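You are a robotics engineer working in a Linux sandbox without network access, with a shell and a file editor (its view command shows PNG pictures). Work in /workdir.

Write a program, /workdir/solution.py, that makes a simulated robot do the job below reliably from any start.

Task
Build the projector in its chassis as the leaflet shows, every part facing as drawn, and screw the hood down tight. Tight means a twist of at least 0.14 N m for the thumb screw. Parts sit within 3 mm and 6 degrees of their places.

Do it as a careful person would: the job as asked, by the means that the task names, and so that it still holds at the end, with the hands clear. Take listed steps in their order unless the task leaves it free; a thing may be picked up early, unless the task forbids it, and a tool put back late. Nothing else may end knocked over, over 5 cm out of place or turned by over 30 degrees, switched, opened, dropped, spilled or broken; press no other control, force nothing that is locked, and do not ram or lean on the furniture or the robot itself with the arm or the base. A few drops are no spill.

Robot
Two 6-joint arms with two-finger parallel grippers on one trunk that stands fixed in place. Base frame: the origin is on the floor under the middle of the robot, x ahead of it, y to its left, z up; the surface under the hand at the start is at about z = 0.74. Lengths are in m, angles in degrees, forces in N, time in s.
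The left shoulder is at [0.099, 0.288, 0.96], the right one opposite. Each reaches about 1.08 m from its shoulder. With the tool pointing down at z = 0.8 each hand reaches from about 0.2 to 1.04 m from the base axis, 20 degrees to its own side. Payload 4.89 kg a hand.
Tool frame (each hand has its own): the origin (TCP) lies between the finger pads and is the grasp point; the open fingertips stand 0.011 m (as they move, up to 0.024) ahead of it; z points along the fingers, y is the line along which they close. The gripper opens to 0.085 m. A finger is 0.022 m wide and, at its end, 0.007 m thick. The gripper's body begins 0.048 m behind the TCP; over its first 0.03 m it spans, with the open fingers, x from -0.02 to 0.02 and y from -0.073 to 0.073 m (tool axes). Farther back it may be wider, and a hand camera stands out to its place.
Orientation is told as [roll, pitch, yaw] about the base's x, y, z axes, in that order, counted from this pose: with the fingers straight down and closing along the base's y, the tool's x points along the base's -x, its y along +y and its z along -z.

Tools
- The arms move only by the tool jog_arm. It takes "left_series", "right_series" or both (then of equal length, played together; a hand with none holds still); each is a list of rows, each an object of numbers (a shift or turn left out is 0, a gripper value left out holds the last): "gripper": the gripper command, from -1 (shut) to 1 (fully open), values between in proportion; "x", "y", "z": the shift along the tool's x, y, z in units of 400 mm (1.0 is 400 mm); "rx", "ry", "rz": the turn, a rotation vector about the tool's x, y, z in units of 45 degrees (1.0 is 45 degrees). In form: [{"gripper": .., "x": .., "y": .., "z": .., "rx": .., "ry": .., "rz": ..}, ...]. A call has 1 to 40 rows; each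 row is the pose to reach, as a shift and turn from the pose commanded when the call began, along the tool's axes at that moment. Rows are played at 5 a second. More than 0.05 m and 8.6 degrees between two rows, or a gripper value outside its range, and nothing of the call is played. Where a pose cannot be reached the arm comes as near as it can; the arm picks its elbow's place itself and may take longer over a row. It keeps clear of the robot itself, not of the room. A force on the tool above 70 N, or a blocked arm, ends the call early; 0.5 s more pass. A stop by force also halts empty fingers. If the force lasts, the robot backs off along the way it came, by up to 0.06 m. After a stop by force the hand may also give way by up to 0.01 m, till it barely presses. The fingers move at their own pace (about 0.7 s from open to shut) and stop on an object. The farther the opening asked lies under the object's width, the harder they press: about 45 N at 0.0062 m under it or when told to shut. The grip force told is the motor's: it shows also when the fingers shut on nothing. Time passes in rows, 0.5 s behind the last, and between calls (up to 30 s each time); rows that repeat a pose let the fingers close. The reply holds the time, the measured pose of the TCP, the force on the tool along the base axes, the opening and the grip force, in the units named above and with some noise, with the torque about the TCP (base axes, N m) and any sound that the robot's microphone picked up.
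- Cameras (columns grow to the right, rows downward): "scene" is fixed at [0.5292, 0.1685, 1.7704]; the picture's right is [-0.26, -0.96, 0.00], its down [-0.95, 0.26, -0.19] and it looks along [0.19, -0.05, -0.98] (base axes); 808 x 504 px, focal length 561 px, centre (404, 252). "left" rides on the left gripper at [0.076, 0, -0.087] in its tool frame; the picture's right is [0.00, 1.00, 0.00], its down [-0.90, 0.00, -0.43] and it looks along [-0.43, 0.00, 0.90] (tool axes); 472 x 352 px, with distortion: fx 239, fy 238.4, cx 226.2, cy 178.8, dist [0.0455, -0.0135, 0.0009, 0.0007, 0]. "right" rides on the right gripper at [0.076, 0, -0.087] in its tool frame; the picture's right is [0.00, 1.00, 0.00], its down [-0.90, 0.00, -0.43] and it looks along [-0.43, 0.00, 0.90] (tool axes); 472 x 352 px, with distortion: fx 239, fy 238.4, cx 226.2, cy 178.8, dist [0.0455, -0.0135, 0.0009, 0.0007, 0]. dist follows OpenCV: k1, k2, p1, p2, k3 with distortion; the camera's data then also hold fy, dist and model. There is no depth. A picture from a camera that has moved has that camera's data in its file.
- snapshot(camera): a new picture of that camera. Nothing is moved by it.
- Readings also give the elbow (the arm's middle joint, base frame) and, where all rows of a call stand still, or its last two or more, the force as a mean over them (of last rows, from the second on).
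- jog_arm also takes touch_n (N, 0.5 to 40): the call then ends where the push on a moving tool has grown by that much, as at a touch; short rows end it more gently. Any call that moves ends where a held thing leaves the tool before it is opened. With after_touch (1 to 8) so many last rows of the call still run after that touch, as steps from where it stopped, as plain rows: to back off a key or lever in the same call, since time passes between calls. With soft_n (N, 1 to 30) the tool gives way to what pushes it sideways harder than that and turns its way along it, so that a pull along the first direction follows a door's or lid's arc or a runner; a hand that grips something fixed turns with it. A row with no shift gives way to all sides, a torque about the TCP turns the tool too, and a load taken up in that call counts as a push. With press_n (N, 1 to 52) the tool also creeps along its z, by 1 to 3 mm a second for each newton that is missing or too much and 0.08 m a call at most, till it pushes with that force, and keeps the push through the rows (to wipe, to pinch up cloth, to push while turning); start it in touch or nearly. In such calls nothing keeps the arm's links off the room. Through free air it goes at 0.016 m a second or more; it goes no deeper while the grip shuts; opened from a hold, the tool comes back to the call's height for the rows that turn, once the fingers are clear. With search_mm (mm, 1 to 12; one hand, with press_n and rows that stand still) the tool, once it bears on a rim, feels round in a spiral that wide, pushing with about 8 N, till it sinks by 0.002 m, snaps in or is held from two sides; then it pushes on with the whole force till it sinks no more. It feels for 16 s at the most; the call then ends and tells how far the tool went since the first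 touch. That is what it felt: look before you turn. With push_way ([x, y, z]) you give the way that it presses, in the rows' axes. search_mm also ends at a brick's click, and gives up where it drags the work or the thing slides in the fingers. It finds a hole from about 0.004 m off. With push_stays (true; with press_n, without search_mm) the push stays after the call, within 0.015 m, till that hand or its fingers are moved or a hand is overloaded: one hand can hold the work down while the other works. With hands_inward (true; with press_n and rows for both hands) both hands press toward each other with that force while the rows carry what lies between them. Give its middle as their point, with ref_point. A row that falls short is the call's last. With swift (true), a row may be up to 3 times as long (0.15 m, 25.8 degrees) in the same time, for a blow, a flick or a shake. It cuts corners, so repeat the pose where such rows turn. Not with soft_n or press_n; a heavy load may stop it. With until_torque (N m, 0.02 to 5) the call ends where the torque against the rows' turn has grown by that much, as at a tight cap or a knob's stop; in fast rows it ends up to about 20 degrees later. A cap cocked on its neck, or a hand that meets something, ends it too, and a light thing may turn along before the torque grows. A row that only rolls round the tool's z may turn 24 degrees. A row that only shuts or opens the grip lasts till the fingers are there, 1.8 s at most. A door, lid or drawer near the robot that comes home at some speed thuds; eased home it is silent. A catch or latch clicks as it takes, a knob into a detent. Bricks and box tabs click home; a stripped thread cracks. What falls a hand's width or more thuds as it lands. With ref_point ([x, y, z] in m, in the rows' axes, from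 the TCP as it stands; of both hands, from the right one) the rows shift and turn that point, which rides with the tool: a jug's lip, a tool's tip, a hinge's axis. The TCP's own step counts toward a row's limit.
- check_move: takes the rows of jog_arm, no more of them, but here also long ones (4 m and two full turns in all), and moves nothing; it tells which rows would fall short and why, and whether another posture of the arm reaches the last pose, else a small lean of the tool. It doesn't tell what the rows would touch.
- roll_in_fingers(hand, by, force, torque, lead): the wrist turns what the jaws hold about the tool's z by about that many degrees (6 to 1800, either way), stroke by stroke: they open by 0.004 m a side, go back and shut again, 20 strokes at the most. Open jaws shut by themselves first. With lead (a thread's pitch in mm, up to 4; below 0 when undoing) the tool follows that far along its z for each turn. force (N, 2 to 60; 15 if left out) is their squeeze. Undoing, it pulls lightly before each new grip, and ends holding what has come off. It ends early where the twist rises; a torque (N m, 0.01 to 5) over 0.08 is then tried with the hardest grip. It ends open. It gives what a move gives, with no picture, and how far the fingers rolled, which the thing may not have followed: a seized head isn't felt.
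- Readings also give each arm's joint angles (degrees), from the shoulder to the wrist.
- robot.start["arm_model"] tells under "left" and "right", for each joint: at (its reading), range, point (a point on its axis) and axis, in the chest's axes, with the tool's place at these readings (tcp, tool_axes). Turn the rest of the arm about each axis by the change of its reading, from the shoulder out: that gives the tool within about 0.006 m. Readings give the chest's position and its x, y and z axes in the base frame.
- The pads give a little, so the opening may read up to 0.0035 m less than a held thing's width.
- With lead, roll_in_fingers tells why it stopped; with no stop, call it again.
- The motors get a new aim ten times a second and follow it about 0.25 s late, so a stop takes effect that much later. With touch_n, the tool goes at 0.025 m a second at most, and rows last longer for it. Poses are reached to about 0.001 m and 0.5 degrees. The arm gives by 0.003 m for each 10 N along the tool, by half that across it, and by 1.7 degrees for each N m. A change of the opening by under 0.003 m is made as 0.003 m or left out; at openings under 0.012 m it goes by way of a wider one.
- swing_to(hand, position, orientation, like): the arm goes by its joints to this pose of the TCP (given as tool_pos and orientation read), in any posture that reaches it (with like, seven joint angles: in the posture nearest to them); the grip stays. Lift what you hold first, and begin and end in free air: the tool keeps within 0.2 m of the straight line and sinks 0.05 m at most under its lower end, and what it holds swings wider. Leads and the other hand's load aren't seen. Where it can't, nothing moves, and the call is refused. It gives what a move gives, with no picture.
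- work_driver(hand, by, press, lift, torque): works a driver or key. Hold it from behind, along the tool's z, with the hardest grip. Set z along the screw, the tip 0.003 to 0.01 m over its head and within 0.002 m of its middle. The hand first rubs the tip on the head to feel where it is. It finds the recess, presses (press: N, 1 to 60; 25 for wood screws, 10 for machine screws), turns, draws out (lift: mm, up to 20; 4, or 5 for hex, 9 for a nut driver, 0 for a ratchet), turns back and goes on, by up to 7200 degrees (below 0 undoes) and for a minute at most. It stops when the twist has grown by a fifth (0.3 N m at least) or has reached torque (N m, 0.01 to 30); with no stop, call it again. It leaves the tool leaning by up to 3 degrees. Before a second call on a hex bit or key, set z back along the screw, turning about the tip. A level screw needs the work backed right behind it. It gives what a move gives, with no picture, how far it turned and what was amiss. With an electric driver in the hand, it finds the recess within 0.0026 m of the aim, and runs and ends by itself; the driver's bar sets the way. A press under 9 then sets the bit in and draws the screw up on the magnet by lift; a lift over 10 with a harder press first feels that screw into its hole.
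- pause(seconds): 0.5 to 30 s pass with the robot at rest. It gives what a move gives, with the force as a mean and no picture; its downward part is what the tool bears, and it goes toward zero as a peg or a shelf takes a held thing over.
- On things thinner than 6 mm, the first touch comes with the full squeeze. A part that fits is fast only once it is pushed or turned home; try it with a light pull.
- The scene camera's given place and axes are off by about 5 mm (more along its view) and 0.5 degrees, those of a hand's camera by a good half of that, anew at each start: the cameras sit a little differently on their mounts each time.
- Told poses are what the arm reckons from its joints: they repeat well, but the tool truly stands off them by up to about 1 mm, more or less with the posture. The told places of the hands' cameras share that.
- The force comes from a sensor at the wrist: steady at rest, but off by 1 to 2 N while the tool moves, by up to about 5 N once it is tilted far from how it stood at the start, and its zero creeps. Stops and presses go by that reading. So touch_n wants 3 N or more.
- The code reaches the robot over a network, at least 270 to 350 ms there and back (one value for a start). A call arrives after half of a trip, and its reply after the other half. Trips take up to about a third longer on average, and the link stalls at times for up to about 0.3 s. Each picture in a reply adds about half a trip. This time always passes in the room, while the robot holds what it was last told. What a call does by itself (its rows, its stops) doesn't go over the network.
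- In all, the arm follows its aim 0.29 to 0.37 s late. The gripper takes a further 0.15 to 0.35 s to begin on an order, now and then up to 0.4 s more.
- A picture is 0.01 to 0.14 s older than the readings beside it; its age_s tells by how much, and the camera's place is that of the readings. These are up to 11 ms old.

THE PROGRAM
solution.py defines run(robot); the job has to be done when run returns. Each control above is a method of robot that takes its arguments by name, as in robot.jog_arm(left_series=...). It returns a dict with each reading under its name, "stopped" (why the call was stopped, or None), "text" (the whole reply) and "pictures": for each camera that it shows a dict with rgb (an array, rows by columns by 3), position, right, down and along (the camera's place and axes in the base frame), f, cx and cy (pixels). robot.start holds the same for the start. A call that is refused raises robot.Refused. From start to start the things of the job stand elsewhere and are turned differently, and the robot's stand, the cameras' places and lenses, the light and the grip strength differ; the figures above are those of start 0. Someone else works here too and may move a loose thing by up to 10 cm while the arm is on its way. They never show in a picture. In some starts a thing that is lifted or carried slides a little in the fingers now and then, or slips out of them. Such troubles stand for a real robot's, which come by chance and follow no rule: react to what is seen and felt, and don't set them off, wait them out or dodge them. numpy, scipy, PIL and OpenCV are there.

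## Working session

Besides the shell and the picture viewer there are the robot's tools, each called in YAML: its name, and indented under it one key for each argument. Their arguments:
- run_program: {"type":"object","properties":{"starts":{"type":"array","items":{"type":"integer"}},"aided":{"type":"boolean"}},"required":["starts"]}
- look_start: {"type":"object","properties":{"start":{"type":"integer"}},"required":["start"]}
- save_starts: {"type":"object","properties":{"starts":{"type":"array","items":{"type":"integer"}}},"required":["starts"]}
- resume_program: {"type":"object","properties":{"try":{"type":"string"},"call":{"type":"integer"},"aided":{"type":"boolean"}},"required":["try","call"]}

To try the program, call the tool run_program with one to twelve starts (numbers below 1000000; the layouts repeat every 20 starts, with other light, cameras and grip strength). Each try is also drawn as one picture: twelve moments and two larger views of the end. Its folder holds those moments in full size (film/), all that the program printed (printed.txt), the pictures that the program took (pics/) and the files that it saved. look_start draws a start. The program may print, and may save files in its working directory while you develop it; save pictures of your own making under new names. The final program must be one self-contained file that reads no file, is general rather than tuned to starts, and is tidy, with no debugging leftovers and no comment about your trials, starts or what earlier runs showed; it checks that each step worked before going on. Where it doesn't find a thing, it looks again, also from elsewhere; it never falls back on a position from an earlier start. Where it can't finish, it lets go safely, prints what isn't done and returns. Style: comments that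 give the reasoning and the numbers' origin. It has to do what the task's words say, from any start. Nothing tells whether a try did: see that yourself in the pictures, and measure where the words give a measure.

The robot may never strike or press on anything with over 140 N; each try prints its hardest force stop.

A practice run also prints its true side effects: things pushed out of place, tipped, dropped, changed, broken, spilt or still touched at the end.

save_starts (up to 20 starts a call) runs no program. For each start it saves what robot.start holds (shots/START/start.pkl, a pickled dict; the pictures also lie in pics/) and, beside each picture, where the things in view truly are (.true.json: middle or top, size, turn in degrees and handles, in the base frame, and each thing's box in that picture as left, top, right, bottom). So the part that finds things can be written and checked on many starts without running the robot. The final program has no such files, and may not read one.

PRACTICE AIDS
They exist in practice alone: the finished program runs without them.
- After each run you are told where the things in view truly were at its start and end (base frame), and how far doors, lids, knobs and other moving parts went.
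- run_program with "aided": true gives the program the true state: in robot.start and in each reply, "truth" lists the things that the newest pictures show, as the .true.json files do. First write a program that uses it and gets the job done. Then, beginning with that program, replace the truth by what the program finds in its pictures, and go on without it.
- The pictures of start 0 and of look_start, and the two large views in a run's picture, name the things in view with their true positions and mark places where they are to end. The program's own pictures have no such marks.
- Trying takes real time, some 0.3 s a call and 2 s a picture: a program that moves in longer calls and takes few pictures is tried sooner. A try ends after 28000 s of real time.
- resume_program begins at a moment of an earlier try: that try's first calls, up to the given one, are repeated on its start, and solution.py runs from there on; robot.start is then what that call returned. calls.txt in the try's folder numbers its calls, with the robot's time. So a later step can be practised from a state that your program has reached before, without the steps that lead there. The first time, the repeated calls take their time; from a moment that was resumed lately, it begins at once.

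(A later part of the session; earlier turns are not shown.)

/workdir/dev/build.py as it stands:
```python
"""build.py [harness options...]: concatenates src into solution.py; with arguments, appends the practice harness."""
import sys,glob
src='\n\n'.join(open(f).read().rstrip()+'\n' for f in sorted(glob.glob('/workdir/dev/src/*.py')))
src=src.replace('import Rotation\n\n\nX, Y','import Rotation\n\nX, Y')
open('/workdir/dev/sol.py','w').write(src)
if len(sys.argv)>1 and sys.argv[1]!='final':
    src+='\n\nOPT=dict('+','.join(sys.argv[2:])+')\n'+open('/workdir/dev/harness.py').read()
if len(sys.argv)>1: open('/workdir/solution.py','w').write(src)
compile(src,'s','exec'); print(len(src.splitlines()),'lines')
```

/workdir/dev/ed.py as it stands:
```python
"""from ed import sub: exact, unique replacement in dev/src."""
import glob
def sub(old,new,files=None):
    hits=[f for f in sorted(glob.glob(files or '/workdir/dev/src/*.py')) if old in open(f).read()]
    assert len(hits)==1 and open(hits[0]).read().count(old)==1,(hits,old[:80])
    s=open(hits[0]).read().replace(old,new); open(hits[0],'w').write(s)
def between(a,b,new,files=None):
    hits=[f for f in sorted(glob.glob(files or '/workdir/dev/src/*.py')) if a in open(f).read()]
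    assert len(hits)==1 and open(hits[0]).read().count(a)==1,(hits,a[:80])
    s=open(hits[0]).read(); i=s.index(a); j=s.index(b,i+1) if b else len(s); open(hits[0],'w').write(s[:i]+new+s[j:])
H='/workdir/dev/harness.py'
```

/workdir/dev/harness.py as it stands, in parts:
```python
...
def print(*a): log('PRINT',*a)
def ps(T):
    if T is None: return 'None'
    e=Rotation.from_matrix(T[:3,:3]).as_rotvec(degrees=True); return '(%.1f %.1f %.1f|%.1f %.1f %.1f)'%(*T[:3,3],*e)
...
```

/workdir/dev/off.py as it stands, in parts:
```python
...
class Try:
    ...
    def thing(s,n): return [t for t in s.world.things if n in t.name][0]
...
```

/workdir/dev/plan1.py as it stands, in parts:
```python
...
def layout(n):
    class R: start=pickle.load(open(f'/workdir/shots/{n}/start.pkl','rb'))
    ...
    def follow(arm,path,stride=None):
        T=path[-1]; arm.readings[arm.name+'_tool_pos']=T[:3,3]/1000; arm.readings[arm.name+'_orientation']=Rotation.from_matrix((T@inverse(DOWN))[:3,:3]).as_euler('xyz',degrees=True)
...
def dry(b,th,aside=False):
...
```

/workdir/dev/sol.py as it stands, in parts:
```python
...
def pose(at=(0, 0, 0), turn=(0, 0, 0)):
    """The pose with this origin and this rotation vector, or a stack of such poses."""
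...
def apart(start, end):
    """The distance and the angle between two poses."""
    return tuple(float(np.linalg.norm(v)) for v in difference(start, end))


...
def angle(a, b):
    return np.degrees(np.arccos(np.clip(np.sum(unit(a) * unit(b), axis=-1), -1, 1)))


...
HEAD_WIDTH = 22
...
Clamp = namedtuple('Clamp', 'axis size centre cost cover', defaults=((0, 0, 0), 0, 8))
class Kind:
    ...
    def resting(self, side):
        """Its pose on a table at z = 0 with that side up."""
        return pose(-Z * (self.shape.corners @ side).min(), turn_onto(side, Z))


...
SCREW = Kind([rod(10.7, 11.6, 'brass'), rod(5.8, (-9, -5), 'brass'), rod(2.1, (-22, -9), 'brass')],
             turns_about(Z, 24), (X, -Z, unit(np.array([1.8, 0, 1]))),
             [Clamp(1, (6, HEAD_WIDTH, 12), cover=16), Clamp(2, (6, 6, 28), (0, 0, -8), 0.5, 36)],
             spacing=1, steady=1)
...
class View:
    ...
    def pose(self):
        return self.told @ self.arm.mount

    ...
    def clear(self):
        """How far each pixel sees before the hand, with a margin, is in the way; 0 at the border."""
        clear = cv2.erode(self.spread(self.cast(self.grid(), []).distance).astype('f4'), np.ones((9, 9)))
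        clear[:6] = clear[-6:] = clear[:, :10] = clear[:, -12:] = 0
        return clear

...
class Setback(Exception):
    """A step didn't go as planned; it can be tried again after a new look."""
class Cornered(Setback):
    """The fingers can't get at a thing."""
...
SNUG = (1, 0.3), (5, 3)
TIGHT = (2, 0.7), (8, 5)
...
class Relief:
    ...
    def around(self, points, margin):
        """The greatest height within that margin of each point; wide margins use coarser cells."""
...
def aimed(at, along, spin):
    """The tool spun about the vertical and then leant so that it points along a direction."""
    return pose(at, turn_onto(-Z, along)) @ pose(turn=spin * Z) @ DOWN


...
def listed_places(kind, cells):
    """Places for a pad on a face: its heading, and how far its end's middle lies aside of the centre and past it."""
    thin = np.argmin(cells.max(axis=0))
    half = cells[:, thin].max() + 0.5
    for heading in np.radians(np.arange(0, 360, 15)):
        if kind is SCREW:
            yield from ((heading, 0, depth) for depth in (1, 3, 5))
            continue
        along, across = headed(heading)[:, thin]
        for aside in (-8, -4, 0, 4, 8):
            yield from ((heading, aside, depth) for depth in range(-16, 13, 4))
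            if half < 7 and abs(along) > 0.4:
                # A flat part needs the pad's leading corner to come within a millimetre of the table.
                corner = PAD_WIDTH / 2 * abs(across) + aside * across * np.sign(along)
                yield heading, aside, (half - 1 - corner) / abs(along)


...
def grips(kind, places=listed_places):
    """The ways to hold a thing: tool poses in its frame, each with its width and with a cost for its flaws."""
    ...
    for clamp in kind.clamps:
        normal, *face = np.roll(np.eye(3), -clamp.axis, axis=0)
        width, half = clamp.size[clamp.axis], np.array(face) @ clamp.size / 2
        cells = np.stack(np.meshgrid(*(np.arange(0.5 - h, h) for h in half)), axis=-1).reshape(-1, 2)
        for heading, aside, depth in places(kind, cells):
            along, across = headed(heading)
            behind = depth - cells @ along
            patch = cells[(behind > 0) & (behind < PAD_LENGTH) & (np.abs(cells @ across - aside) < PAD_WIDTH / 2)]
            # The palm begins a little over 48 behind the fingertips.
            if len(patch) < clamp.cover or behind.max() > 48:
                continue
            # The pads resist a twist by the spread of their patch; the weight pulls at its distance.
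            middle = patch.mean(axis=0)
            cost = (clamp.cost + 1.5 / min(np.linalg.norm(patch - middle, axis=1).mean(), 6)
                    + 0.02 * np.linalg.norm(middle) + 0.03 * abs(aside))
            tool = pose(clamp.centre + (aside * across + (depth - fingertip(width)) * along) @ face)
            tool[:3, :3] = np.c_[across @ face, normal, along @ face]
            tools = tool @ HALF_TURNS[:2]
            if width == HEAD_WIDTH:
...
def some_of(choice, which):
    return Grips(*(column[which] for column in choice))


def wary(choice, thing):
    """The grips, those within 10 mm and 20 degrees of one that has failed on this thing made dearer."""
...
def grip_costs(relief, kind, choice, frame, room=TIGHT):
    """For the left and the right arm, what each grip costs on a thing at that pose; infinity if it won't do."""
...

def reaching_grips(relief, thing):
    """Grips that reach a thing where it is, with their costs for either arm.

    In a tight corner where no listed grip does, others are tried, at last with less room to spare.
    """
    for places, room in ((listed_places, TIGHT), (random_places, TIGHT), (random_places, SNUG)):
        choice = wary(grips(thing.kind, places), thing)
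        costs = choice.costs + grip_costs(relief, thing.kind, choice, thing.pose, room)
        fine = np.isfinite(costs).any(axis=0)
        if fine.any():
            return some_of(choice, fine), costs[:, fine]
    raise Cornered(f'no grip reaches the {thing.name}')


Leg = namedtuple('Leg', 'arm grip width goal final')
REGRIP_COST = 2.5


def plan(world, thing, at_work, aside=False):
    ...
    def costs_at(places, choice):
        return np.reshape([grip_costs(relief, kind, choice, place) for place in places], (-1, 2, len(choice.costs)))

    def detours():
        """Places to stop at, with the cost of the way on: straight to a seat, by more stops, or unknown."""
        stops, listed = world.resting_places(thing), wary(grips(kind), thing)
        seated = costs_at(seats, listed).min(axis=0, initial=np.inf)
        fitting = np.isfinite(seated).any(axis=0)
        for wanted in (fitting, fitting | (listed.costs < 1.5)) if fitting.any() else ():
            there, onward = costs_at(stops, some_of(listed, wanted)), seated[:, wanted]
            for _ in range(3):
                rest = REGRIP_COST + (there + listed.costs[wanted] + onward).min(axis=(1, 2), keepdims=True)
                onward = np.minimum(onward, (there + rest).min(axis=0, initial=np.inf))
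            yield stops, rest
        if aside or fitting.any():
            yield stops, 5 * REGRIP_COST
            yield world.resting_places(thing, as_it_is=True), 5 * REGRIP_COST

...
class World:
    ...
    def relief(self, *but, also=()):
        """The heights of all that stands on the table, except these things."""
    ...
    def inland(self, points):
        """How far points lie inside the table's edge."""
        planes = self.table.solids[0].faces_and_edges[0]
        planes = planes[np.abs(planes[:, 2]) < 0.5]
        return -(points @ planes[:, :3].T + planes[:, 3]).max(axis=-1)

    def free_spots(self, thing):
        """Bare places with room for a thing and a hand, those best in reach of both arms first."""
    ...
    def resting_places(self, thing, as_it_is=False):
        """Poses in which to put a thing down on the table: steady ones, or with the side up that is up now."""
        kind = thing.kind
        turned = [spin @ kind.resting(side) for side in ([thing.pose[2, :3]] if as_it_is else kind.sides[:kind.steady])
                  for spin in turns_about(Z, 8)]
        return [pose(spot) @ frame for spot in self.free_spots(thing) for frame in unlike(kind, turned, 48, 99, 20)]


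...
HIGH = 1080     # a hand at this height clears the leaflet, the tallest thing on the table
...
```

run_program:
  starts: [32,34,26,28,39,64,67,70]
  aided: true

```text
start 32: the program ran to its end; ended at 1604 s after 526 calls; force stops 0; side effects: none; picture: runs/019_start32/film.png
truly, at the start (base frame, m): finned lamp block middle [0.704, 0.131, 0.761], turned 100.0 degrees; blue light funnel middle [0.747, 0.223, 0.761], turned -11.0 degrees; fresnel lens middle [0.89, 0.295, 0.767], turned -90.0 degrees; picture panel middle [0.89, 0.255, 0.767], turned -90.0 degrees; fresnel lens middle [0.89, 0.175, 0.767], turned -90.0 degrees; fold mirror middle [0.89, 0.215, 0.767], turned -90.0 degrees; lens unit middle [0.788, -0.173, 0.76], turned 113.0 degrees; cooling fan middle [0.674, 0.239, 0.76], turned 37.0 degrees; driver board middle [0.89, 0.135, 0.765], turned -90.0 degrees; projector hood middle [0.849, -0.359, 0.774], turned -85.0 degrees; thumb screw middle [0.727, -0.234, 0.751], turned -172.0 degrees; thumb screw middle [0.931, -0.102, 0.751], turned 51.0 degrees; projector chassis middle [0.83, -0.03, 0.772], turned -90.0 degrees
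truly, at the end (base frame, m): finned lamp block middle [0.857, 0.046, 0.771], turned -90.0 degrees; blue light funnel middle [0.858, 0.009, 0.771], turned -90.0 degrees; fresnel lens middle [0.858, -0.066, 0.772], turned -90.0 degrees; picture panel middle [0.858, -0.045, 0.772], turned -90.0 degrees; fresnel lens middle [0.857, -0.024, 0.772], turned -90.0 degrees; fold mirror middle [0.858, -0.098, 0.772], turned -45.0 degrees; lens unit middle [0.778, -0.099, 0.77], turned -90.0 degrees; cooling fan middle [0.796, 0.026, 0.77], turned 90.0 degrees; driver board middle [0.784, -0.033, 0.77], turned 0.0 degrees; projector hood middle [0.83, -0.03, 0.784], turned -90.0 degrees; thumb screw middle [0.882, -0.115, 0.802], turned -167.0 degrees; thumb screw middle [0.778, 0.055, 0.802], turned 63.0 degrees

start 34: the program ran to its end; ended at 1751 s after 578 calls; force stops 0; side effects: none; picture: runs/019_start34/film.png
truly, at the start (base frame, m): finned lamp block middle [0.662, 0.073, 0.761], turned -168.0 degrees; blue light funnel middle [0.772, 0.235, 0.761], turned -139.0 degrees; fresnel lens middle [0.89, 0.245, 0.767], turned -90.0 degrees; picture panel middle [0.89, 0.205, 0.767], turned -90.0 degrees; fresnel lens middle [0.89, 0.125, 0.767], turned -90.0 degrees; fold mirror middle [0.89, 0.165, 0.767], turned -90.0 degrees; lens unit middle [0.69, -0.029, 0.76], turned -8.0 degrees; cooling fan middle [0.721, 0.031, 0.76], turned -73.0 degrees; driver board middle [0.89, 0.085, 0.765], turned -90.0 degrees; projector hood middle [0.853, -0.414, 0.774], turned 3.0 degrees; thumb screw middle [0.931, -0.108, 0.751], turned 102.0 degrees; thumb screw middle [0.609, -0.015, 0.751], turned -151.0 degrees; projector chassis middle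 [0.83, -0.08, 0.772], turned -90.0 degrees; projector leaflet middle [1.093, -0.137, 0.873], turned -96.0 degrees
truly, at the end (base frame, m): lens unit middle [0.778, -0.148, 0.77], turned -90.0 degrees; projector hood middle [0.83, -0.08, 0.784], turned -90.0 degrees; thumb screw middle [0.882, -0.165, 0.802], turned -142.0 degrees; thumb screw middle [0.778, 0.005, 0.802], turned -171.0 degrees

start 26: the program ran to its end; ended at 3333 s after 1228 calls; force stops 0; side effects: none; picture: runs/019_start26/film.png
truly, at the start (base frame, m): finned lamp block middle [0.617, 0.183, 0.761], turned 128.0 degrees; blue light funnel middle [0.82, 0.35, 0.761], turned 91.0 degrees; fresnel lens middle [0.74, 0.295, 0.767], turned -90.0 degrees; picture panel middle [0.74, 0.255, 0.767], turned -90.0 degrees; fresnel lens middle [0.74, 0.175, 0.767], turned -90.0 degrees; fold mirror middle [0.74, 0.215, 0.767], turned -90.0 degrees; lens unit middle [0.48, 0.027, 0.76], turned 134.0 degrees; cooling fan middle [0.573, 0.112, 0.76], turned 178.0 degrees; driver board middle [0.74, 0.135, 0.765], turned -90.0 degrees; projector hood middle [0.674, -0.315, 0.774], turned 176.0 degrees; thumb screw middle [0.551, -0.033, 0.751], turned 75.0 degrees; thumb screw middle [0.487, -0.237, 0.751], turned 165.0 degrees; projector chassis middle [0.68, -0.03, 0.772], turned -90.0 degrees; projector leaflet middle [0.923, -0.11, 0.873], turned -92.0 degrees
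truly, at the end (base frame, m): finned lamp block middle [0.708, 0.046, 0.771], turned -91.0 degrees; blue light funnel middle [0.708, 0.008, 0.771], turned -90.0 degrees; fresnel lens middle [0.708, -0.025, 0.772], turned -90.0 degrees; picture panel middle [0.708, -0.045, 0.772], turned -90.0 degrees; fresnel lens middle [0.709, -0.066, 0.772], turned -90.0 degrees; fold mirror middle [0.709, -0.099, 0.772], turned -45.0 degrees; lens unit middle [0.629, -0.099, 0.77], turned -90.0 degrees; cooling fan middle [0.646, 0.025, 0.77], turned 90.0 degrees; driver board middle [0.634, -0.033, 0.77], turned 0.0 degrees; projector hood middle [0.68, -0.031, 0.784], turned -90.0 degrees; thumb screw middle [0.732, -0.115, 0.802], turned -148.0 degrees; thumb screw middle [0.628, 0.054, 0.802], turned -149.0 degrees

start 28: the program ran to its end; ended at 2000 s after 697 calls; force stops 0; side effects: none; picture: runs/019_start28/film.png
truly, at the start (base frame, m): finned lamp block middle [0.69, 0.049, 0.761], turned -45.0 degrees; blue light funnel middle [0.657, -0.066, 0.761], turned 175.0 degrees; fresnel lens middle [0.84, 0.195, 0.767], turned -90.0 degrees; picture panel middle [0.84, 0.155, 0.767], turned -90.0 degrees; fresnel lens middle [0.84, 0.075, 0.767], turned -90.0 degrees; fold mirror middle [0.84, 0.115, 0.767], turned -90.0 degrees; lens unit middle [0.745, 0.185, 0.76], turned -149.0 degrees; cooling fan middle [0.775, 0.052, 0.76], turned 98.0 degrees; driver board middle [0.84, 0.035, 0.765], turned -90.0 degrees; projector hood middle [0.789, -0.498, 0.774], turned 164.0 degrees; thumb screw middle [0.601, -0.352, 0.751], turned -101.0 degrees; thumb screw middle [0.906, -0.18, 0.751], turned 110.0 degrees; projector chassis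 middle [0.78, -0.13, 0.772], turned -90.0 degrees
truly, at the end (base frame, m): finned lamp block middle [0.809, -0.055, 0.771], turned -90.0 degrees; blue light funnel middle [0.809, -0.092, 0.771], turned -90.0 degrees; lens unit middle [0.729, -0.199, 0.77], turned -90.0 degrees; cooling fan middle [0.747, -0.075, 0.77], turned -90.0 degrees; driver board middle [0.734, -0.133, 0.77], turned 0.0 degrees; projector hood middle [0.781, -0.131, 0.784], turned -90.0 degrees; thumb screw middle [0.728, -0.046, 0.802], turned 51.0 degrees; thumb screw middle [0.832, -0.216, 0.802], turned -147.0 degrees

start 39: the program ran to its end; ended at 1668 s after 545 calls; force stops 0; side effects: none; picture: runs/019_start39/film.png
truly, at the start (base frame, m): finned lamp block middle [0.601, 0.181, 0.761], turned 70.0 degrees; blue light funnel middle [0.972, 0.254, 0.761], turned 35.0 degrees; fresnel lens middle [0.84, 0.295, 0.767], turned -90.0 degrees; picture panel middle [0.84, 0.255, 0.767], turned -90.0 degrees; fresnel lens middle [0.84, 0.175, 0.767], turned -90.0 degrees; fold mirror middle [0.84, 0.215, 0.767], turned -90.0 degrees; lens unit middle [0.776, 0.38, 0.76], turned -124.0 degrees; cooling fan middle [0.808, -0.213, 0.76], turned -146.0 degrees; driver board middle [0.84, 0.135, 0.765], turned -90.0 degrees; projector hood middle [0.655, -0.375, 0.774], turned -67.0 degrees; thumb screw middle [0.896, -0.281, 0.751], turned -146.0 degrees; thumb screw middle [0.64, 0.091, 0.751], turned -96.0 degrees; projector chassis middle [0.78, -0.03, 0.772], turned -90.0 degrees
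truly, at the end (base frame, m): lens unit middle [0.728, -0.098, 0.77], turned -90.0 degrees; projector hood middle [0.78, -0.031, 0.784], turned -90.0 degrees; thumb screw middle [0.832, -0.115, 0.802], turned -147.0 degrees; thumb screw middle [0.728, 0.055, 0.802], turned 141.0 degrees

start 64: the program ran to its end; ended at 1637 s after 528 calls; force stops 0; side effects: none; picture: runs/019_start64/film.png
truly, at the start (base frame, m): finned lamp block middle [0.503, 0.207, 0.761], turned 71.0 degrees; blue light funnel middle [0.639, 0.321, 0.761], turned -75.0 degrees; fresnel lens middle [0.74, 0.395, 0.767], turned -90.0 degrees; picture panel middle [0.74, 0.355, 0.767], turned -90.0 degrees; fresnel lens middle [0.74, 0.275, 0.767], turned -90.0 degrees; fold mirror middle [0.74, 0.315, 0.767], turned -90.0 degrees; lens unit middle [0.562, 0.317, 0.76], turned 103.0 degrees; cooling fan middle [0.746, -0.076, 0.76], turned 61.0 degrees; driver board middle [0.74, 0.235, 0.765], turned -90.0 degrees; projector hood middle [0.662, -0.268, 0.774], turned -177.0 degrees; thumb screw middle [0.494, -0.124, 0.751], turned 6.0 degrees; thumb screw middle [0.496, 0.111, 0.751], turned 167.0 degrees; projector chassis middle [0.68, 0.07, 0.772], turned -90.0 degrees; projector leaflet middle [0.939, -0.017, 0.873], turned -108.0 degrees
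truly, at the end (base frame, m): lens unit middle [0.628, 0.002, 0.77], turned -90.0 degrees; projector hood middle [0.68, 0.07, 0.784], turned -90.0 degrees; thumb screw middle [0.628, 0.155, 0.802], turned -145.0 degrees; thumb screw middle [0.732, -0.015, 0.802], turned -149.0 degrees

start 67: the program ran to its end; ended at 1613 s after 552 calls; force stops 0; side effects: none; picture: runs/019_start67/film.png
truly, at the start (base frame, m): finned lamp block middle [0.6, 0.187, 0.761], turned -173.0 degrees; blue light funnel middle [0.829, 0.383, 0.761], turned 103.0 degrees; fresnel lens middle [0.79, 0.295, 0.767], turned -90.0 degrees; picture panel middle [0.79, 0.255, 0.767], turned -90.0 degrees; fresnel lens middle [0.79, 0.175, 0.767], turned -90.0 degrees; fold mirror middle [0.79, 0.215, 0.767], turned -90.0 degrees; lens unit middle [0.55, 0.05, 0.76], turned -48.0 degrees; cooling fan middle [0.63, -0.057, 0.76], turned -31.0 degrees; driver board middle [0.79, 0.135, 0.765], turned -90.0 degrees; projector hood middle [0.788, -0.327, 0.774], turned -75.0 degrees; thumb screw middle [0.666, -0.199, 0.751], turned -92.0 degrees; thumb screw middle [0.532, -0.248, 0.751], turned -87.0 degrees; projector chassis middle [0.73, -0.03, 0.772], turned -90.0 degrees
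truly, at the end (base frame, m): finned lamp block middle [0.757, 0.047, 0.771], turned -90.0 degrees; blue light funnel middle [0.757, 0.01, 0.771], turned -90.0 degrees; fresnel lens middle [0.757, -0.024, 0.772], turned 90.0 degrees; picture panel middle [0.757, -0.045, 0.772], turned -90.0 degrees; fresnel lens middle [0.757, -0.066, 0.772], turned 90.0 degrees; fold mirror middle [0.758, -0.098, 0.772], turned -45.0 degrees; lens unit middle [0.678, -0.098, 0.77], turned -90.0 degrees; cooling fan middle [0.695, 0.026, 0.77], turned 90.0 degrees; driver board middle [0.683, -0.032, 0.77], turned 0.0 degrees; projector hood middle [0.729, -0.03, 0.784], turned -90.0 degrees; thumb screw middle [0.782, -0.115, 0.802], turned 175.0 degrees; thumb screw middle [0.678, 0.055, 0.802], turned -151.0 degrees

start 70: the program ran to its end; ended at 1646 s after 536 calls; force stops 0; side effects: none; picture: runs/019_start70/film.png
truly, at the start (base frame, m): finned lamp block middle [0.957, 0.176, 0.761], turned -92.0 degrees; blue light funnel middle [0.696, 0.078, 0.761], turned -121.0 degrees; fresnel lens middle [0.79, 0.245, 0.767], turned -90.0 degrees; picture panel middle [0.79, 0.205, 0.767], turned -90.0 degrees; fresnel lens middle [0.79, 0.125, 0.767], turned -90.0 degrees; fold mirror middle [0.79, 0.165, 0.767], turned -90.0 degrees; lens unit middle [0.552, 0.036, 0.76], turned -84.0 degrees; cooling fan middle [0.52, -0.116, 0.76], turned -41.0 degrees; driver board middle [0.79, 0.085, 0.765], turned -90.0 degrees; projector hood middle [0.703, -0.438, 0.774], turned 171.0 degrees; thumb screw middle [0.704, -0.241, 0.751], turned -76.0 degrees; thumb screw middle [0.774, -0.277, 0.751], turned -177.0 degrees; projector chassis middle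 [0.73, -0.08, 0.772], turned -90.0 degrees
truly, at the end (base frame, m): finned lamp block middle [0.757, -0.004, 0.771], turned -90.0 degrees; blue light funnel middle [0.757, -0.041, 0.771], turned -90.0 degrees; fresnel lens middle [0.757, -0.074, 0.772], turned 90.0 degrees; picture panel middle [0.757, -0.095, 0.772], turned -90.0 degrees; fresnel lens middle [0.758, -0.116, 0.772], turned 90.0 degrees; fold mirror middle [0.757, -0.148, 0.772], turned -45.0 degrees; lens unit middle [0.678, -0.148, 0.77], turned -90.0 degrees; cooling fan middle [0.696, -0.024, 0.77], turned -90.0 degrees; driver board middle [0.684, -0.082, 0.77], turned 0.0 degrees; projector hood middle [0.73, -0.08, 0.784], turned -90.0 degrees; thumb screw middle [0.781, -0.165, 0.802], turned -166.0 degrees; thumb screw middle [0.678, 0.005, 0.802], turned -145.0 degrees
```

```bash
cd /workdir/dev; W=135 N=40 ./brief 019 'Setback|Giving|Not done|is built|CRASH|Error|FORCED|FAILED|first touch|seated False|ALARM' | grep -v "has slipped" | sed 's/PRINT The projector is.*/OK/'; grep -c "has slipped" ../runs/019_*/log.txt | sed 's/.*start//' | tr '\n' ' '
```

```text
== 26
259 FORCED DROP board row 8 of 15
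403 FORCED DROP first thumb screw row 15 of 22
433 FORCED DROP first thumb screw row 12 of 17
1228 OK
== 28
63 Setback fit lamp: fingers meet something on their way to lamp.
183 FORCED DROP picture panel row 13 of 16
195 seated False picture panel (3.1 -3.4 5.8|54.2 32.2 -25)
215 seated False picture panel (3.2 -3.7 6.1|54 31.7 -24.9)
227 reply jog_arm ['the left tool went since first touch: [0, .0019, -.0354]', 'stopped in row 5 (left hand): it sank and bears again, 
227 Setback fit picture panel: picture panel does not go down.
339 FORCED DROP lens unit row 12 of 22
567 FORCED DROP second thumb screw row 1 of 7
697 OK
== 32
66 FORCED DROP second thumb screw row 4 of 17
198 FORCED DROP picture panel row 4 of 16
294 FORCED DROP lens unit row 3 of 9
526 OK
== 34
64 FORCED DROP first thumb screw row 6 of 21
115 ALARM funnel [2070.44, -.76, .89] ERR(25.8 -49.3 2.7 yaw -0)
115 Setback fit funnel: funnel is not where it was.
210 FORCED DROP picture panel row 3 of 16
247 Setback fit picture panel: fingers have not closed on picture panel as they should.
270 FORCED DROP picture panel row 4 of 7
503 reply jog_arm ['the left tool went since first touch: [-.0027, .0015, -.0081]', 'stopped in row 5 (left hand): it sank and bears ag
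578 OK
== 39
161 FORCED DROP picture panel row 15 of 22
218 FORCED DROP picture panel row 11 of 22
295 FORCED DROP lens unit row 2 of 22
545 OK
== 64
235 FORCED DROP board row 9 of 15
248 seated False board (-3.6 3.8 -7.2|67 -84.3 36.9)
282 seated False board (-3.5 3.8 -7.1|65.4 -82.5 38.2)
363 FORCED DROP hood row 15 of 18
375 seated False hood (-.5 -6.8 3|3.2 .1 -.4)
384 seated False hood (-.3 -6.9 3.2|3.2 .1 -.4)
414 FORCED DROP first thumb screw row 1 of 7
528 OK
== 67
163 FORCED DROP picture panel row 3 of 7
190 FORCED DROP picture panel row 3 of 22
243 FORCED DROP picture panel row 11 of 22
552 OK
== 70
166 FORCED DROP picture panel row 0 of 22
197 FORCED DROP picture panel row 5 of 22
228 FORCED DROP picture panel row 10 of 13
536 OK
26/log.txt:7 28/log.txt:5 32/log.txt:3 34/log.txt:3 39/log.txt:3 64/log.txt:3 67/log.txt:3 70/log.txt:3 
```

```bash
cd /workdir/dev; W=140 ./lg 019:26 400 1228 'refit|reply|seen|hold|seated True|let go' | sed 's/first thumb screw/s1/g; s/second thumb screw/s2/g' | head -70
```

```text
403 FORCED DROP s1 row 15 of 22
404 Setback fit s1: s1 has slipped out of fingers.
426 plan s1 right width 22 STOP (515 0 746.3|-10.6 -179.7 0) lean 0->0 tip [. . 1.]
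433 FORCED DROP s1 row 12 of 17
434 Setback fit s1: s1 has slipped out of fingers.
454 plan s1 right width 22 STOP (515 0 746.3|34 -176.8 0) lean 0->0 tip [. . 1.]
471 plan s1 right width 22 STOP (515 0 746.3|-19.4 -179 0) lean 0->0 tip [. . 1.]
490 plan s1 right width 22 STOP (515 0 746.3|-178.7 -21.9 0) lean 0->0 tip [. . 1.]
511 plan s1 right width 22 STOP (515 0 746.3|52.5 -172.2 0) lean 0->0 tip [. . 1.]
530 plan s1 right width 22 STOP (515 0 746.3|-25 -178.3 0) lean 0->0 tip [. . 1.]
549 plan s1 right width 22 STOP (515 0 746.3|-154.6 -92.2 0) lean 0->0 tip [. . 1.]
569 plan s1 right width 22 STOP (515 0 746.3|-33.6 -176.8 0) lean 0->0 tip [. . 1.]
576 Setback fit s1: s1 has slipped out of fingers.
595 plan s1 right width 22 STOP (515 0 746.3|93.9 -153.6 0) lean 0->0 tip [. . 1.]
614 plan s1 right width 22 STOP (515 0 746.3|-179.5 13.4 0) lean 0->0 tip [. . 1.]
634 plan s1 right width 22 STOP (515 0 746.3|53 -172 0) lean 0->0 tip [. . 1.]
653 plan s1 right width 22 STOP (515 0 746.3|10.9 -179.7 0) lean 0->0 tip [. . 1.]
672 plan s1 right width 22 STOP (515 0 746.3|47.5 -173.6 0) lean 0->0 tip [. . 1.]
691 plan s1 right width 22 STOP (515 0 746.3|-174 45.9 0) lean 0->0 tip [. . 1.]
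710 plan s1 right width 22 STOP (515 0 746.3|-4.4 -179.9 0) lean 0->0 tip [. . 1.]
728 plan s1 right width 22 STOP (515 0 746.3|23.3 -178.5 0) lean 0->0 tip [. . 1.]
749 plan s1 right width 22 STOP (515 0 746.3|-136 -117.9 0) lean 0->0 tip [. . 1.]
769 plan s1 right width 22 STOP (515 0 746.3|-12.6 -179.6 0) lean 0->0 tip [. . 1.]
788 plan s1 right width 22 STOP (515 0 746.3|-62.5 -168.8 0) lean 0->0 tip [. . 1.]
808 plan s1 right width 22 STOP (515 0 746.3|179 18.8 0) lean 0->0 tip [. . 1.]
817 Setback fit s1: s1 has slipped out of fingers.
837 plan s1 right width 22 STOP (515 0 746.3|-119.7 -134.5 0) lean 0->0 tip [. . 1.]
856 plan s1 right width 22 STOP (515 0 746.3|-163.1 -76.2 0) lean 0->0 tip [. . 1.]
876 plan s1 right width 22 STOP (515 0 746.3|75.4 -163.4 0) lean 0->0 tip [. . 1.]
896 plan s1 right width 22 STOP (515 0 746.3|111.7 -141.1 0) lean 0->0 tip [. . 1.]
915 plan s1 right width 22 STOP (515 0 746.3|7 179.9 0) lean 0->0 tip [. . 1.]
935 plan s1 right width 22 STOP (515 0 746.3|29.2 -177.6 0) lean 0->0 tip [. . 1.]
955 plan s1 right width 22 STOP (515 0 746.3|104.6 -146.5 0) lean 0->0 tip [. . 1.]
974 plan s1 right width 22 STOP (515 0 746.3|124.1 -130.4 0) lean 0->0 tip [. . 1.]
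993 plan s1 right width 22 STOP (515 0 746.3|-16.1 -179.3 0) lean 0->0 tip [. . 1.]
1012 plan s1 right width 22 STOP (515 0 746.3|124 -130.4 0) lean 0->0 tip [. . 1.]
1031 plan s1 right width 22 STOP (515 0 746.3|25.4 -178.2 0) lean 0->0 tip [. . 1.]
1050 plan s1 right width 22 STOP (515 0 746.3|-93.9 -153.6 0) lean 0->0 tip [. . 1.]
1069 plan s1 right width 22 STOP (515 0 746.3|-131.2 -123.3 0) lean 0->0 tip [. . 1.]
1088 plan s1 right width 22 STOP (515 0 746.3|36.6 -176.2 0) lean 0->0 tip [. . 1.]
1109 plan s1 right width 22 STOP (515 0 746.3|-124.7 -129.8 0) lean 0->0 tip [. . 1.]
1117 Setback fit s1: s1 has slipped out of fingers.
1136 plan s1 right width 22 final lean 30->60 tip [-.9 . -.5]
1160 plan s2 right width 22 final lean 30->60 tip [-.9 . -.5]
1228 PRINT The projector is built and its hood is screwed down tight.
1228 END pics 317
```

```bash
cd /workdir/dev; W=150 ./lg 019:28 183 300 'refit|reply|seen (lamp|funnel|first|second)|seated True'; W=150 ./lg 019:28 300 700 | grep -B3 "has slipped" | grep -v reply; W=150 ./lg 019:34 490 506; W=150 ./lg 019:34 222 262 'refit|reply|seen (lamp|funnel|first|second)|seated True'
```

```text
183 FORCED DROP picture panel row 13 of 16
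184 Setback fit picture panel: picture panel has slipped out of fingers.
195 seen picture panel 2 l (804.3 -147.6 778.6|71.5 -18.3 -104.2) s2163 v0.36 e0.80 w0.77 ERR(-.7 .4 .6 yaw 0 tilt 62/62)
195 seated False picture panel (3.1 -3.4 5.8|54.2 32.2 -25)
215 seen picture panel 2 l (803.8 -147.8 778.8|70.9 -18.5 -104.3) s2354 v0.36 e0.84 w0.82 ERR(-1.2 .2 .8 yaw -0 tilt 62/62)
215 seated False picture panel (3.2 -3.7 6.1|54 31.7 -24.9)
215 plan picture panel left width 52 final lean 52->15 tip [-.3 . 16.5]
224 hold (-.6 0 -.4|0 .1 0) ERR(-.3 9.9 -.7 yaw -1 tilt 0/25)
226 hold (.3 1.4 1|1.2 2.8 .8) ERR(1 11.4 -1.7 yaw -2 tilt 3/30)
227 Setback fit picture panel: picture panel does not go down.
229 hold (-1.1 -.1 -3.4|-.2 -2.2 .2) ERR(-15.9 -13.9 -15.8 yaw 13 tilt 2/87)
232 let go picture panel in seat (-144.4 -217.8 -6.7|0 .4 135.1) F [-1.7 -.8 .1] gape 8 ERR(-15.9 -14 -14.8 yaw 7 tilt 0/85)
255 seen picture panel 2 l (601.9 6.7 743.5|101.6 40.9 -101.6) s5620 v0.47 e0.97 w0.96 ERR(-1.1 .7 1.5 yaw 108 tilt 90/90)
257 seen picture panel 3 l (602 6.5 743.2|101.7 40.8 -101.7) s7813 v0.44 e0.97 w0.95 ERR(-1 .5 1.2 yaw 110 tilt 90/90)
262 seen picture panel 2 r (602 6.3 742.8|-34.2 85.2 34.2) s4978 v0.39 e0.99 w0.99 ERR(-1 .3 .8 yaw -139 tilt 90/90)
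262 plan picture panel right width 52 STOP (590 0 762.1|0 0 45) lean 45->45 tip [-6.3 . -5. ]
271 hold (-.2 -.1 .1|0 0 0) ERR(-.9 0 1.5 yaw 180 tilt 0/180)
274 let go picture panel in seat (-144.8 -218 -7.2|0 -.1 135) F [ 1.2 -.6 2.6] gape 8 ERR(-.9 .3 1.4 yaw 180 tilt 0/180)
281 seen picture panel 2 r (590.1 -.4 762.7|0 0 45) s4227 v0.55 e0.91 w0.89 ERR(-.9 -.4 -1.3 yaw -180 tilt 0/180)
281 plan picture panel right width 52 final lean 0->0 tip [. . .]
290 hold (.3 .3 .3|0 -.1 0) ERR(-1.2 .2 .3 yaw 180 tilt 0/180)
292 let go picture panel in seat (-.2 .1 -.1|-.3 .1 0) F [ . -.4 .5] gape 8 ERR(-1 -.3 .7 yaw 180 tilt 0/180)
299 seen picture panel 2 r (807.9 -144.4 772.4|0 0 -90.2) s2132 v0.66 e0.89 w0.87 ERR(-1.1 -.4 .4 yaw 180 tilt 0/180)
331 plan lens unit left width 32 final lean 15->15 tip [ . 1. -3.9]
335 refit lens unit (.1 .6 0|0 0 -.1) ERR(-1.2 .8 .5 yaw -0)
339 FORCED DROP lens unit row 12 of 22
340 Setback fit lens unit: lens unit has slipped out of fingers.
--
444 refit fan (-.2 -.1 0|0 0 0) ERR(-.5 -.3 .2 yaw 64 tilt 90/90)
450 hold (.3 .5 .3|0 0 0) ERR(-.6 -.4 -.3 yaw -87 tilt 90/90)
451 Setback fit fan: fan has slipped out of fingers.
--
561 plan second thumb screw right width 22 final lean 30->60 tip [-.9 . -.5]
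564 refit second thumb screw (-.1 -.6 0|0 0 .1) ERR(-.3 -.3 .2 yaw 8 tilt 90/90)
567 FORCED DROP second thumb screw row 1 of 7
568 Setback fit second thumb screw: second thumb screw has slipped out of fingers.
--
606 plan second thumb screw right width 22 STOP (575 0 746.1|1.5 -180 0) lean 0->0 tip [. . 1.]
609 refit second thumb screw (-.1 -.5 0|0 0 0) ERR(-.8 0 -3.3 yaw 139 tilt 180/180)
614 Setback fit second thumb screw: second thumb screw has slipped out of fingers.
495 hold (-.1 0 -.2|-.1 -2.4 0) ERR(-2.2 .1 3 yaw -78 tilt 2/4)
495 refit hood (.2 -.3 0|0 0 0) ERR(.1 -.9 1.5 yaw -0)
499 reply jog_arm ["stopped in row 6 (left hand): touch"]
500 reply jog_arm ["stopped in row 6 (left hand): touch"]
501 reply jog_arm ["stopped in row 7 (left hand): touch"]
502 hold (0 0 0|0 0 0) ERR(-1.9 .8 3 yaw -79 tilt 0/2)
503 reply jog_arm ['the left tool went since first touch: [-.0027, .0015, -.0081]', 'stopped in row 5 (left hand): it sank and bears again, or is held
503 let go first thumb screw in seat (-1.3 -3.3 1.6|-.1 0 -119.6) F [.3 .2 1.3] gape 8 ERR(-1.2 .3 2.6 yaw -79)
222 seen picture panel 2 l (890.9 114.4 761.6|76.1 64.6 -76.1) s3937 v0.43 e0.85 w0.84 ERR(.9 -.6 2.6 yaw 9 tilt 90/90)
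230 seen mirror 2 l (890.6 164.4 769.3|0 0 -89.7) s2861 v0.52 e0.88 w0.88 ERR(.6 -.6 2.3 yaw 0)
234 seen board 2 l (890.5 83.7 766.7|0 0 -89.6) s2409 v0.84 e0.92 w0.89 ERR(.5 -1.4 1.7 yaw 0)
238 seen picture panel 2 l (890.7 114.3 761.3|62.5 -73.4 62.5) s4026 v0.47 e0.82 w0.76 ERR(.7 -.7 2.3 yaw -167 tilt 90/90)
238 plan picture panel left width 52 STOP (650 240 743.4|0 -90 0) lean 0->0 tip [-1.5 . -. ]
247 Setback fit picture panel: fingers have not closed on picture panel as they should.
252 seen picture panel 2 l (888.7 110.5 755.9|78.5 -82.2 57.5) s1655 v0.19 e0.66 w0.65 ERR(.7 -.5 -.1 yaw -179 tilt 106/112)
256 seen mirror 2 l (890.5 164.2 769.3|0 0 -89.8) s2950 v0.51 e0.91 w0.88 ERR(.5 -.8 2.3 yaw 0)
260 seen board 2 l (890.4 83.8 766.9|0 0 -89.3) s2532 v0.83 e0.85 w0.77 ERR(.4 -1.3 1.9 yaw 1)
```

```bash
cd /workdir/dev; cp -r src out/src_019; export OMP_NUM_THREADS=1; cat > /tmp/e7.py <<'EOF'
import sys; sys.path.insert(0,'/workdir/dev')
from ed import *
sub("for depth in (1, 3, 5))","for depth in (-1, 1, 3, 5))")
sub("""            # The palm begins a little over 48 behind the fingertips.
            if len(patch) < clamp.cover or behind.max() > 48:
""","""            # A round head is squeezed out unless the pads reach past its widest line.
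            cover = min(np.sum(patch[:, 1] * s > 0) for s in (1, -1)) if width == HEAD_WIDTH else len(patch)
            # The palm begins a little over 48 behind the fingertips.
            if cover < clamp.cover or behind.max() > 48:
""")
sub("Clamp(1, (6, HEAD_WIDTH, 12), cover=16)","Clamp(1, (6, HEAD_WIDTH, 12))")
between("def reaching_grips(","Leg = namedtuple",'''def reaching_grips(relief, thing):
    """Sets of grips that reach a thing where it is, with their costs for either arm.

    The listed grips come first; for tight corners others follow, at last with less room to spare.
    """
    cornered = True
    for places, room in ((listed_places, TIGHT), (random_places, TIGHT), (random_places, SNUG)):
        choice = wary(grips(thing.kind, places), thing)
        costs = choice.costs + grip_costs(relief, thing.kind, choice, thing.pose, room)
        fine = np.isfinite(costs).any(axis=0)
        if fine.any():
            cornered = False
            yield some_of(choice, fine), costs[:, fine]
    if cornered:
        raise Cornered(f'no grip reaches the {thing.name}')


''')
between("        if aside or fitting.any():\n            yield stops, 5",None,'''        # Out in the open there are more ways to grip, unless the thing is there already.
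        if aside or (fitting.any() and all(apart(stop, thing.pose)[0] > 40 for stop in stops)):
            yield stops, 5 * REGRIP_COST
            yield world.resting_places(thing, as_it_is=True), 5 * REGRIP_COST

    seats = [] if aside else [thing.holder.pose @ thing.seat @ turn for turn in kind.alike if turn[2, 2] > 0.9]
    for first, start in reaching_grips(relief, thing):
        start += [[0.3 * (arm is not at_work)] for arm in world.arms]
        goals, totals = seats, start + costs_at(seats, first)
        if totals.min(initial=np.inf) > start.min() + REGRIP_COST:
            for stops, rest in detours():
                by_stops = start + costs_at(stops, first) + rest
                if np.isfinite(by_stops).any():
                    goals, totals = seats + stops, np.vstack([totals, by_stops])
                    break
        if np.isfinite(totals).any():
            goal, arm, number = np.unravel_index(np.argmin(totals), totals.shape)
            return Leg(world.arms[arm], first.poses[number], first.widths[number], goals[goal], goal < len(seats))
    raise Setback(f'no grip leads the {thing.name} to its seat')
''')
EOF
python /tmp/e7.py; cat > plan2.py <<'EOF'
"""Dry run: each kind in each resting pose at random free places."""
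from plan1 import *
rng=np.random.default_rng(int(sys.argv[1]))
for n in map(int,sys.argv[2:]):
    b=layout(n); w=b.world
    for th in w.loose:
        if th.pose is None: th.pose=th.holder.pose@th.seat
    for th in w.loose:
        out=[]
        if 'second' not in th.name and 'panel' not in th.name:
          for side in list(th.kind.sides)*(2 if th.kind is SCREW else 1):
            T0=th.pose; R=w.relief(th)
            while True:
                p=np.r_[T0[:2,3]+rng.uniform(-120,120,2),740]
                if R.around(p,int(th.shape.radius*.9))<741 and w.inland(p)>30: break
            th.pose=pose(p,rng.uniform(0,360)*Z)@th.kind.resting(side)
            try: r=dry(b,th); out.append(r if 'LOOP' in r or th.kind is SCREW else str(r.count('+')+1))
            except Setback as e: out.append(f'[{side} {p[:2].round()} {e}]'); b.scout.arm.load=None; b.scout.arm.follow([aimed((600,200*b.scout.arm.side,HIGH),-Z,0)])
            th.pose=T0
          print(n,th.name,*out,flush=True)
        th.pose=th.holder.pose@th.seat; th.seated=True
EOF
python build.py; (timeout 560 python plan2.py 1 6 11 0 > /tmp/p1.txt 2>&1 &  timeout 560 python plan2.py 2 13 2 12 > /tmp/p2.txt 2>&1; wait); cat /tmp/p1.txt /tmp/p2.txt
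```

```text
1924 lines
6 lamp 1 2 1 1 2 1
6 funnel 1 2 1 2 2 2
6 first fresnel lens 1 2 1 2 2 2
6 mirror 1 2 2 2 1 1
6 lens unit 1 2 1 2 1
6 board 1 2 2 2 1 2
6 fan 1 2 1 1 2 1
6 hood 1
6 first thumb screw r22:30>60 r22:30>60+r22:30>60 r22:31>30 r22:30>60 r22:30>60+r22:30>60 r22:31>30
11 lamp 1 2 1 1 2 1
11 funnel 1 2 2 1 2 2
11 first fresnel lens 1 3 2 2 2 2
11 mirror 2 3 2 2 3 1
11 lens unit 1 2 1 2 1
11 board 1 2 2 1 2 2
11 fan 1 3 2 2 2 2
11 hood 1
11 first thumb screw r22:30>60 r22:30>60+r22:30>60 r22:31>30 r22:30>60 r22:30>60+r22:30>60 r22:31>30
0 lamp 1 2 2 1 2 1
0 funnel 1 2 2 1 2 2
0 first fresnel lens 1 2 1 1 2 2
0 mirror 1 3 3 2 2 1
0 lens unit 1 2 2 1 2
0 board 1 2 2 1 2 1
0 fan 1 2 2 1 2 2
0 hood 1
0 first thumb screw l22:30>60 l22:30>60+l22:30>60 l22:16>45 l22:30>60 l22:30>60+l22:30>60 l22:31>30
13 lamp 1 2 1 1 2 1
13 funnel 1 2 2 2 2 2
13 first fresnel lens 1 2 2 1 2 2
13 mirror 1 2 1 3 1 1
13 lens unit 1 2 1 2 1
13 board 1 2 2 1 2 1
13 fan 1 3 2 3 3 1
13 hood 1
13 first thumb screw r22:30>60 l22:30>60+l22:30>60 r22:31>30 r22:30>60 r22:30>60+r22:30>60 r22:31>30
2 lamp 1 2 [[1. 0. 0.] [1098.  332.] no grip reaches the lamp] 2 [[0. 1. 0.] [1106.  296.] no grip reaches the lamp] [[-0. -1. -0.] [1005.  306.] the left hand finds no way to its goal]
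2 funnel 1 2 1 2 2 2
2 first fresnel lens 1 2 2 2 2 2
2 mirror 1 2 2 3 2 3
2 lens unit 1 2 1 1 1
2 board 1 2 2 2 1 1
2 fan 1 3 2 3 2 3
2 hood 1
2 first thumb screw l22:30>60 l22:30>60+l22:30>60 l22:16>45 l22:30>60 [[-0. -0. -1.] [762. 294.] no grip leads the first thumb screw to its seat] l22:31>30
12 lamp 1 2 2 2 2 1
12 funnel 1 2 1 2 2 2
12 first fresnel lens 1 3 2 2 2 2
12 mirror 2 3 2 3 2 2
12 lens unit 1 2 1 1 1
12 board 1 2 2 1 2 2
12 fan 1 2 2 2 2 2
12 hood 1
12 first thumb screw r22+r22:30>60 r22:30>60+r22:30>60 r22:31>30 r22:30>60 r22:30>60+r22:30>60 r22:31>30
```

```bash
cd /workdir/dev; export OMP_NUM_THREADS=1; cat > /tmp/d1.py <<'EOF'
import sys; sys.path.insert(0,'/workdir/dev')
from plan1 import *
import traceback,plan1
P=plan1.plan
def pl(w,th,*a):
    l=P(w,th,*a); print('   ',l.arm.name,l.width,ps(th.pose),ps(l.goal),'lean %.0f>%.0f'%(angle((th.pose@l.grip)[:3,2],-Z),angle((l.goal@l.grip)[:3,2],-Z))); return l
if sys.argv[1]=='s':
  plan1.plan=pl
  for yaw in (0,100):
    b=layout(2); w=b.world
    for th in w.loose[:-2]: th.pose=th.holder.pose@th.seat; th.seated=True
    th=w.screws[0]; th.pose=pose((762,294,740),yaw*Z)@SCREW.resting(-Z); print(w.free_spots(th))
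    try: print(dry(b,th))
    except Setback as e: print(e)
else:
  rng=np.random.default_rng(0)
  for x in (980,1010,1040,1060,1075):
    out=[]
    for k in range(10):
        b=layout(2); w=b.world; th=w.parts[0]
        for t in w.loose:
            if t.pose is None: t.pose=t.holder.pose@t.seat
        th.pose=pose((x,300,740),rng.uniform(0,360)*Z)@th.kind.resting(th.kind.sides[0 if k<5 else k-4])
        try: out.append(str(dry(b,th).count('+')+1))
        except Setback as e: out.append('C' if isinstance(e,Cornered) else 'W%d'%traceback.extract_tb(e.__traceback__)[1].lineno if 'no way' in str(e) else str(e))
    print(x,*out,flush=True)
EOF
python /tmp/d1.py s > /tmp/p1.txt 2>&1 & python /tmp/d1.py l; wait; cat /tmp/p1.txt; sed -n '30,37p' plan1.py | cut -c1-60
```

```text
980 1 1 1 1 1 2 2 2 2 2
1010 1 1 1 1 1 3 1 2 2 2
1040 1 2 1 1 1 2 2 2 2 2
1060 1 1 2 1 1 C 2 2 2 2
1075 C C W37 W37 1 2 2 2 W37 W37
[array([575., 105., 740.]), array([575., -30., 740.])]
    left 22 (762.0 294.0 745.8|-0.0 -180.0 -0.0) (575.0 105.0 750.7|69.3 -69.3 69.3) lean 30>60
    left 22 (575.0 105.0 750.7|69.3 -69.3 69.3) (832.0 -65.0 815.0|-0.0 -0.0 -165.0) lean 30>60
l22:30>60+l22:30>60
[array([575., 105., 740.]), array([575., -30., 740.])]
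    left 22 (762.0 294.0 745.8|137.9 -115.7 0.0) (575.0 105.0 750.7|69.3 -69.3 69.3) lean 30>60
    left 22 (575.0 105.0 750.7|69.3 -69.3 69.3) (832.0 -65.0 815.0|-0.0 -0.0 -165.0) lean 30>60
l22:30>60+l22:30>60
def dry(b,th,aside=False):
    w,s=b.world,b.scout; out=''; s.arm=w.nearer_arm(th)
    for _ in range(5):
        v=s.look_round(th,2); base=angle(v[0].eye-th.pose[:3
        if base<25: out+='base%.0f!'%base
        leg=plan(w,th,s.arm,aside); a=leg.arm; T=th.pose@leg
        out+='%s%d:%.0f>%.0f%s'%(a.name[0],leg.width,angle(T
        s.travel(a,s.raised(a,moved(T,35*way_out(T)))); a.fo
```

```bash
cd /workdir/dev; export OMP_NUM_THREADS=1; cat > /tmp/d2.py <<'EOF'
import sys; sys.path.insert(0,'/workdir/dev')
from plan1 import *
import plan1
P=plan1.plan; H=[]
def pl(w,th,*a):
    l=P(w,th,*a); H.append((l.arm.name,l.width,ps(th.pose),ps(l.goal),'lean %.0f>%.0f'%(angle((th.pose@l.grip)[:3,2],-Z),angle((l.goal@l.grip)[:3,2],-Z)))); return l
plan1.plan=pl; rng=np.random.default_rng(int(sys.argv[1])); out=[]
for k in range(40):
    b=layout(2 if k%2 else int(rng.integers(20))); w=b.world; H.clear()
    for th in w.loose[:-2]: th.pose=th.holder.pose@th.seat; th.seated=True
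    th=w.screws[0]; R=w.relief(th)
    while True:
        p=np.r_[762,294,740] if k%2 else np.r_[rng.uniform((450,-400),(950,400)),740]
        if R.around(p,13)<741 and w.inland(p)>30: break
    th.pose=pose(p,rng.uniform(0,360)*Z)@SCREW.resting(-Z)
    try: r=dry(b,th); out.append(r if 'LOOP' in r else r.count('+')+1)
    except Setback as e: print(e,p.round(),(p-w.chassis.pose[:3,3]).round(),H)
print(*out)
EOF
python /tmp/d2.py 1 > /tmp/p1.txt 2>&1 & python /tmp/d2.py 2; wait; cat /tmp/p1.txt
```

```text
no grip leads the first thumb screw to its seat [675.  -9. 740.] [-155.   21.    0.] [('right', np.int64(22), '(675.3 -9.2 745.8|-167.3 -66.4 -0.0)', '(635.0 0.0 745.8|180.0 0.0 0.0)', 'lean 0>0')]
no grip leads the first thumb screw to its seat [762 294 740] [-18. 274.   0.] [('left', np.int64(22), '(762.0 294.0 745.8|-180.0 -2.3 -0.0)', '(575.0 105.0 745.8|180.0 0.0 0.0)', 'lean 0>0')]
no grip leads the first thumb screw to its seat [ 757. -172.  740.] [  27. -142.    0.] [('right', np.int64(22), '(756.7 -171.7 745.8|-50.4 -172.8 -0.0)', '(560.0 0.0 745.8|180.0 0.0 0.0)', 'lean 0>0')]
no grip leads the first thumb screw to its seat [673. 244. 740.] [-57. 224.   0.] [('left', np.int64(22), '(673.3 243.7 745.8|-94.5 -153.2 -0.0)', '(560.0 135.0 745.8|180.0 0.0 0.0)', 'lean 0>0')]
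no grip leads the first thumb screw to its seat [762 294 740] [-18. 274.   0.] [('left', np.int64(22), '(762.0 294.0 745.8|-178.1 -26.4 -0.0)', '(575.0 105.0 745.8|180.0 0.0 0.0)', 'lean 0>0')]
2 2 2 2 2 2 3 2 2 2 2 2 3 2 2 2 2 2 3 2 2 2 2 2 2 2 2 2 2 2 2 2 2 2 2
no grip leads the first thumb screw to its seat [762 294 740] [-18. 274.   0.] [('left', np.int64(22), '(762.0 294.0 745.8|-177.8 -27.9 -0.0)', '(575.0 105.0 745.8|180.0 0.0 0.0)', 'lean 0>0')]
no grip leads the first thumb screw to its seat [ 844. -157.  740.] [114. -77.   0.] [('right', np.int64(22), '(844.2 -157.4 745.8|178.1 -26.2 0.0)', '(560.0 0.0 745.8|180.0 0.0 0.0)', 'lean 0>0')]
no grip leads the first thumb screw to its seat [762 294 740] [-18. 274.   0.] [('left', np.int64(22), '(762.0 294.0 745.8|-179.8 -9.1 -0.0)', '(575.0 105.0 745.8|180.0 0.0 0.0)', 'lean 0>0')]
no grip leads the first thumb screw to its seat [ 909. -368.  740.] [ 179. -288.    0.] [('right', np.int64(22), '(908.6 -368.3 745.8|-179.3 -16.1 -0.0)', '(560.0 0.0 745.8|180.0 0.0 0.0)', 'lean 0>0')]
no grip leads the first thumb screw to its seat [762 294 740] [-18. 274.   0.] [('left', np.int64(22), '(762.0 294.0 745.8|178.5 -22.9 0.0)', '(575.0 105.0 745.8|180.0 0.0 0.0)', 'lean 0>0')]
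no grip leads the first thumb screw to its seat [ 746. -192.  740.] [  16. -162.    0.] [('right', np.int64(22), '(746.5 -191.9 745.8|-86.8 -157.7 -0.0)', '(560.0 0.0 745.8|180.0 0.0 0.0)', 'lean 0>0')]
no grip leads the first thumb screw to its seat [762 294 740] [-18. 274.   0.] [('left', np.int64(22), '(762.0 294.0 745.8|-179.9 -5.4 -0.0)', '(575.0 105.0 745.8|180.0 0.0 0.0)', 'lean 0>0')]
no grip leads the first thumb screw to its seat [ 844. -247.  740.] [  64. -217.    0.] [('right', np.int64(22), '(843.5 -246.7 745.8|-104.7 -146.4 -0.0)', '(575.0 0.0 745.8|180.0 0.0 0.0)', 'lean 0>0')]
no grip leads the first thumb screw to its seat [ 796. -257.  740.] [ 116. -227.    0.] [('right', np.int64(22), '(795.7 -257.1 745.8|170.5 -57.6 0.0)', '(515.0 0.0 745.8|180.0 0.0 0.0)', 'lean 0>0')]
2 2 2 2 2 2 2 2 2 2 2 2 2 2 2 2 2 2 3 2 2 2 2 3 2 3 2 2 2 2 2
```

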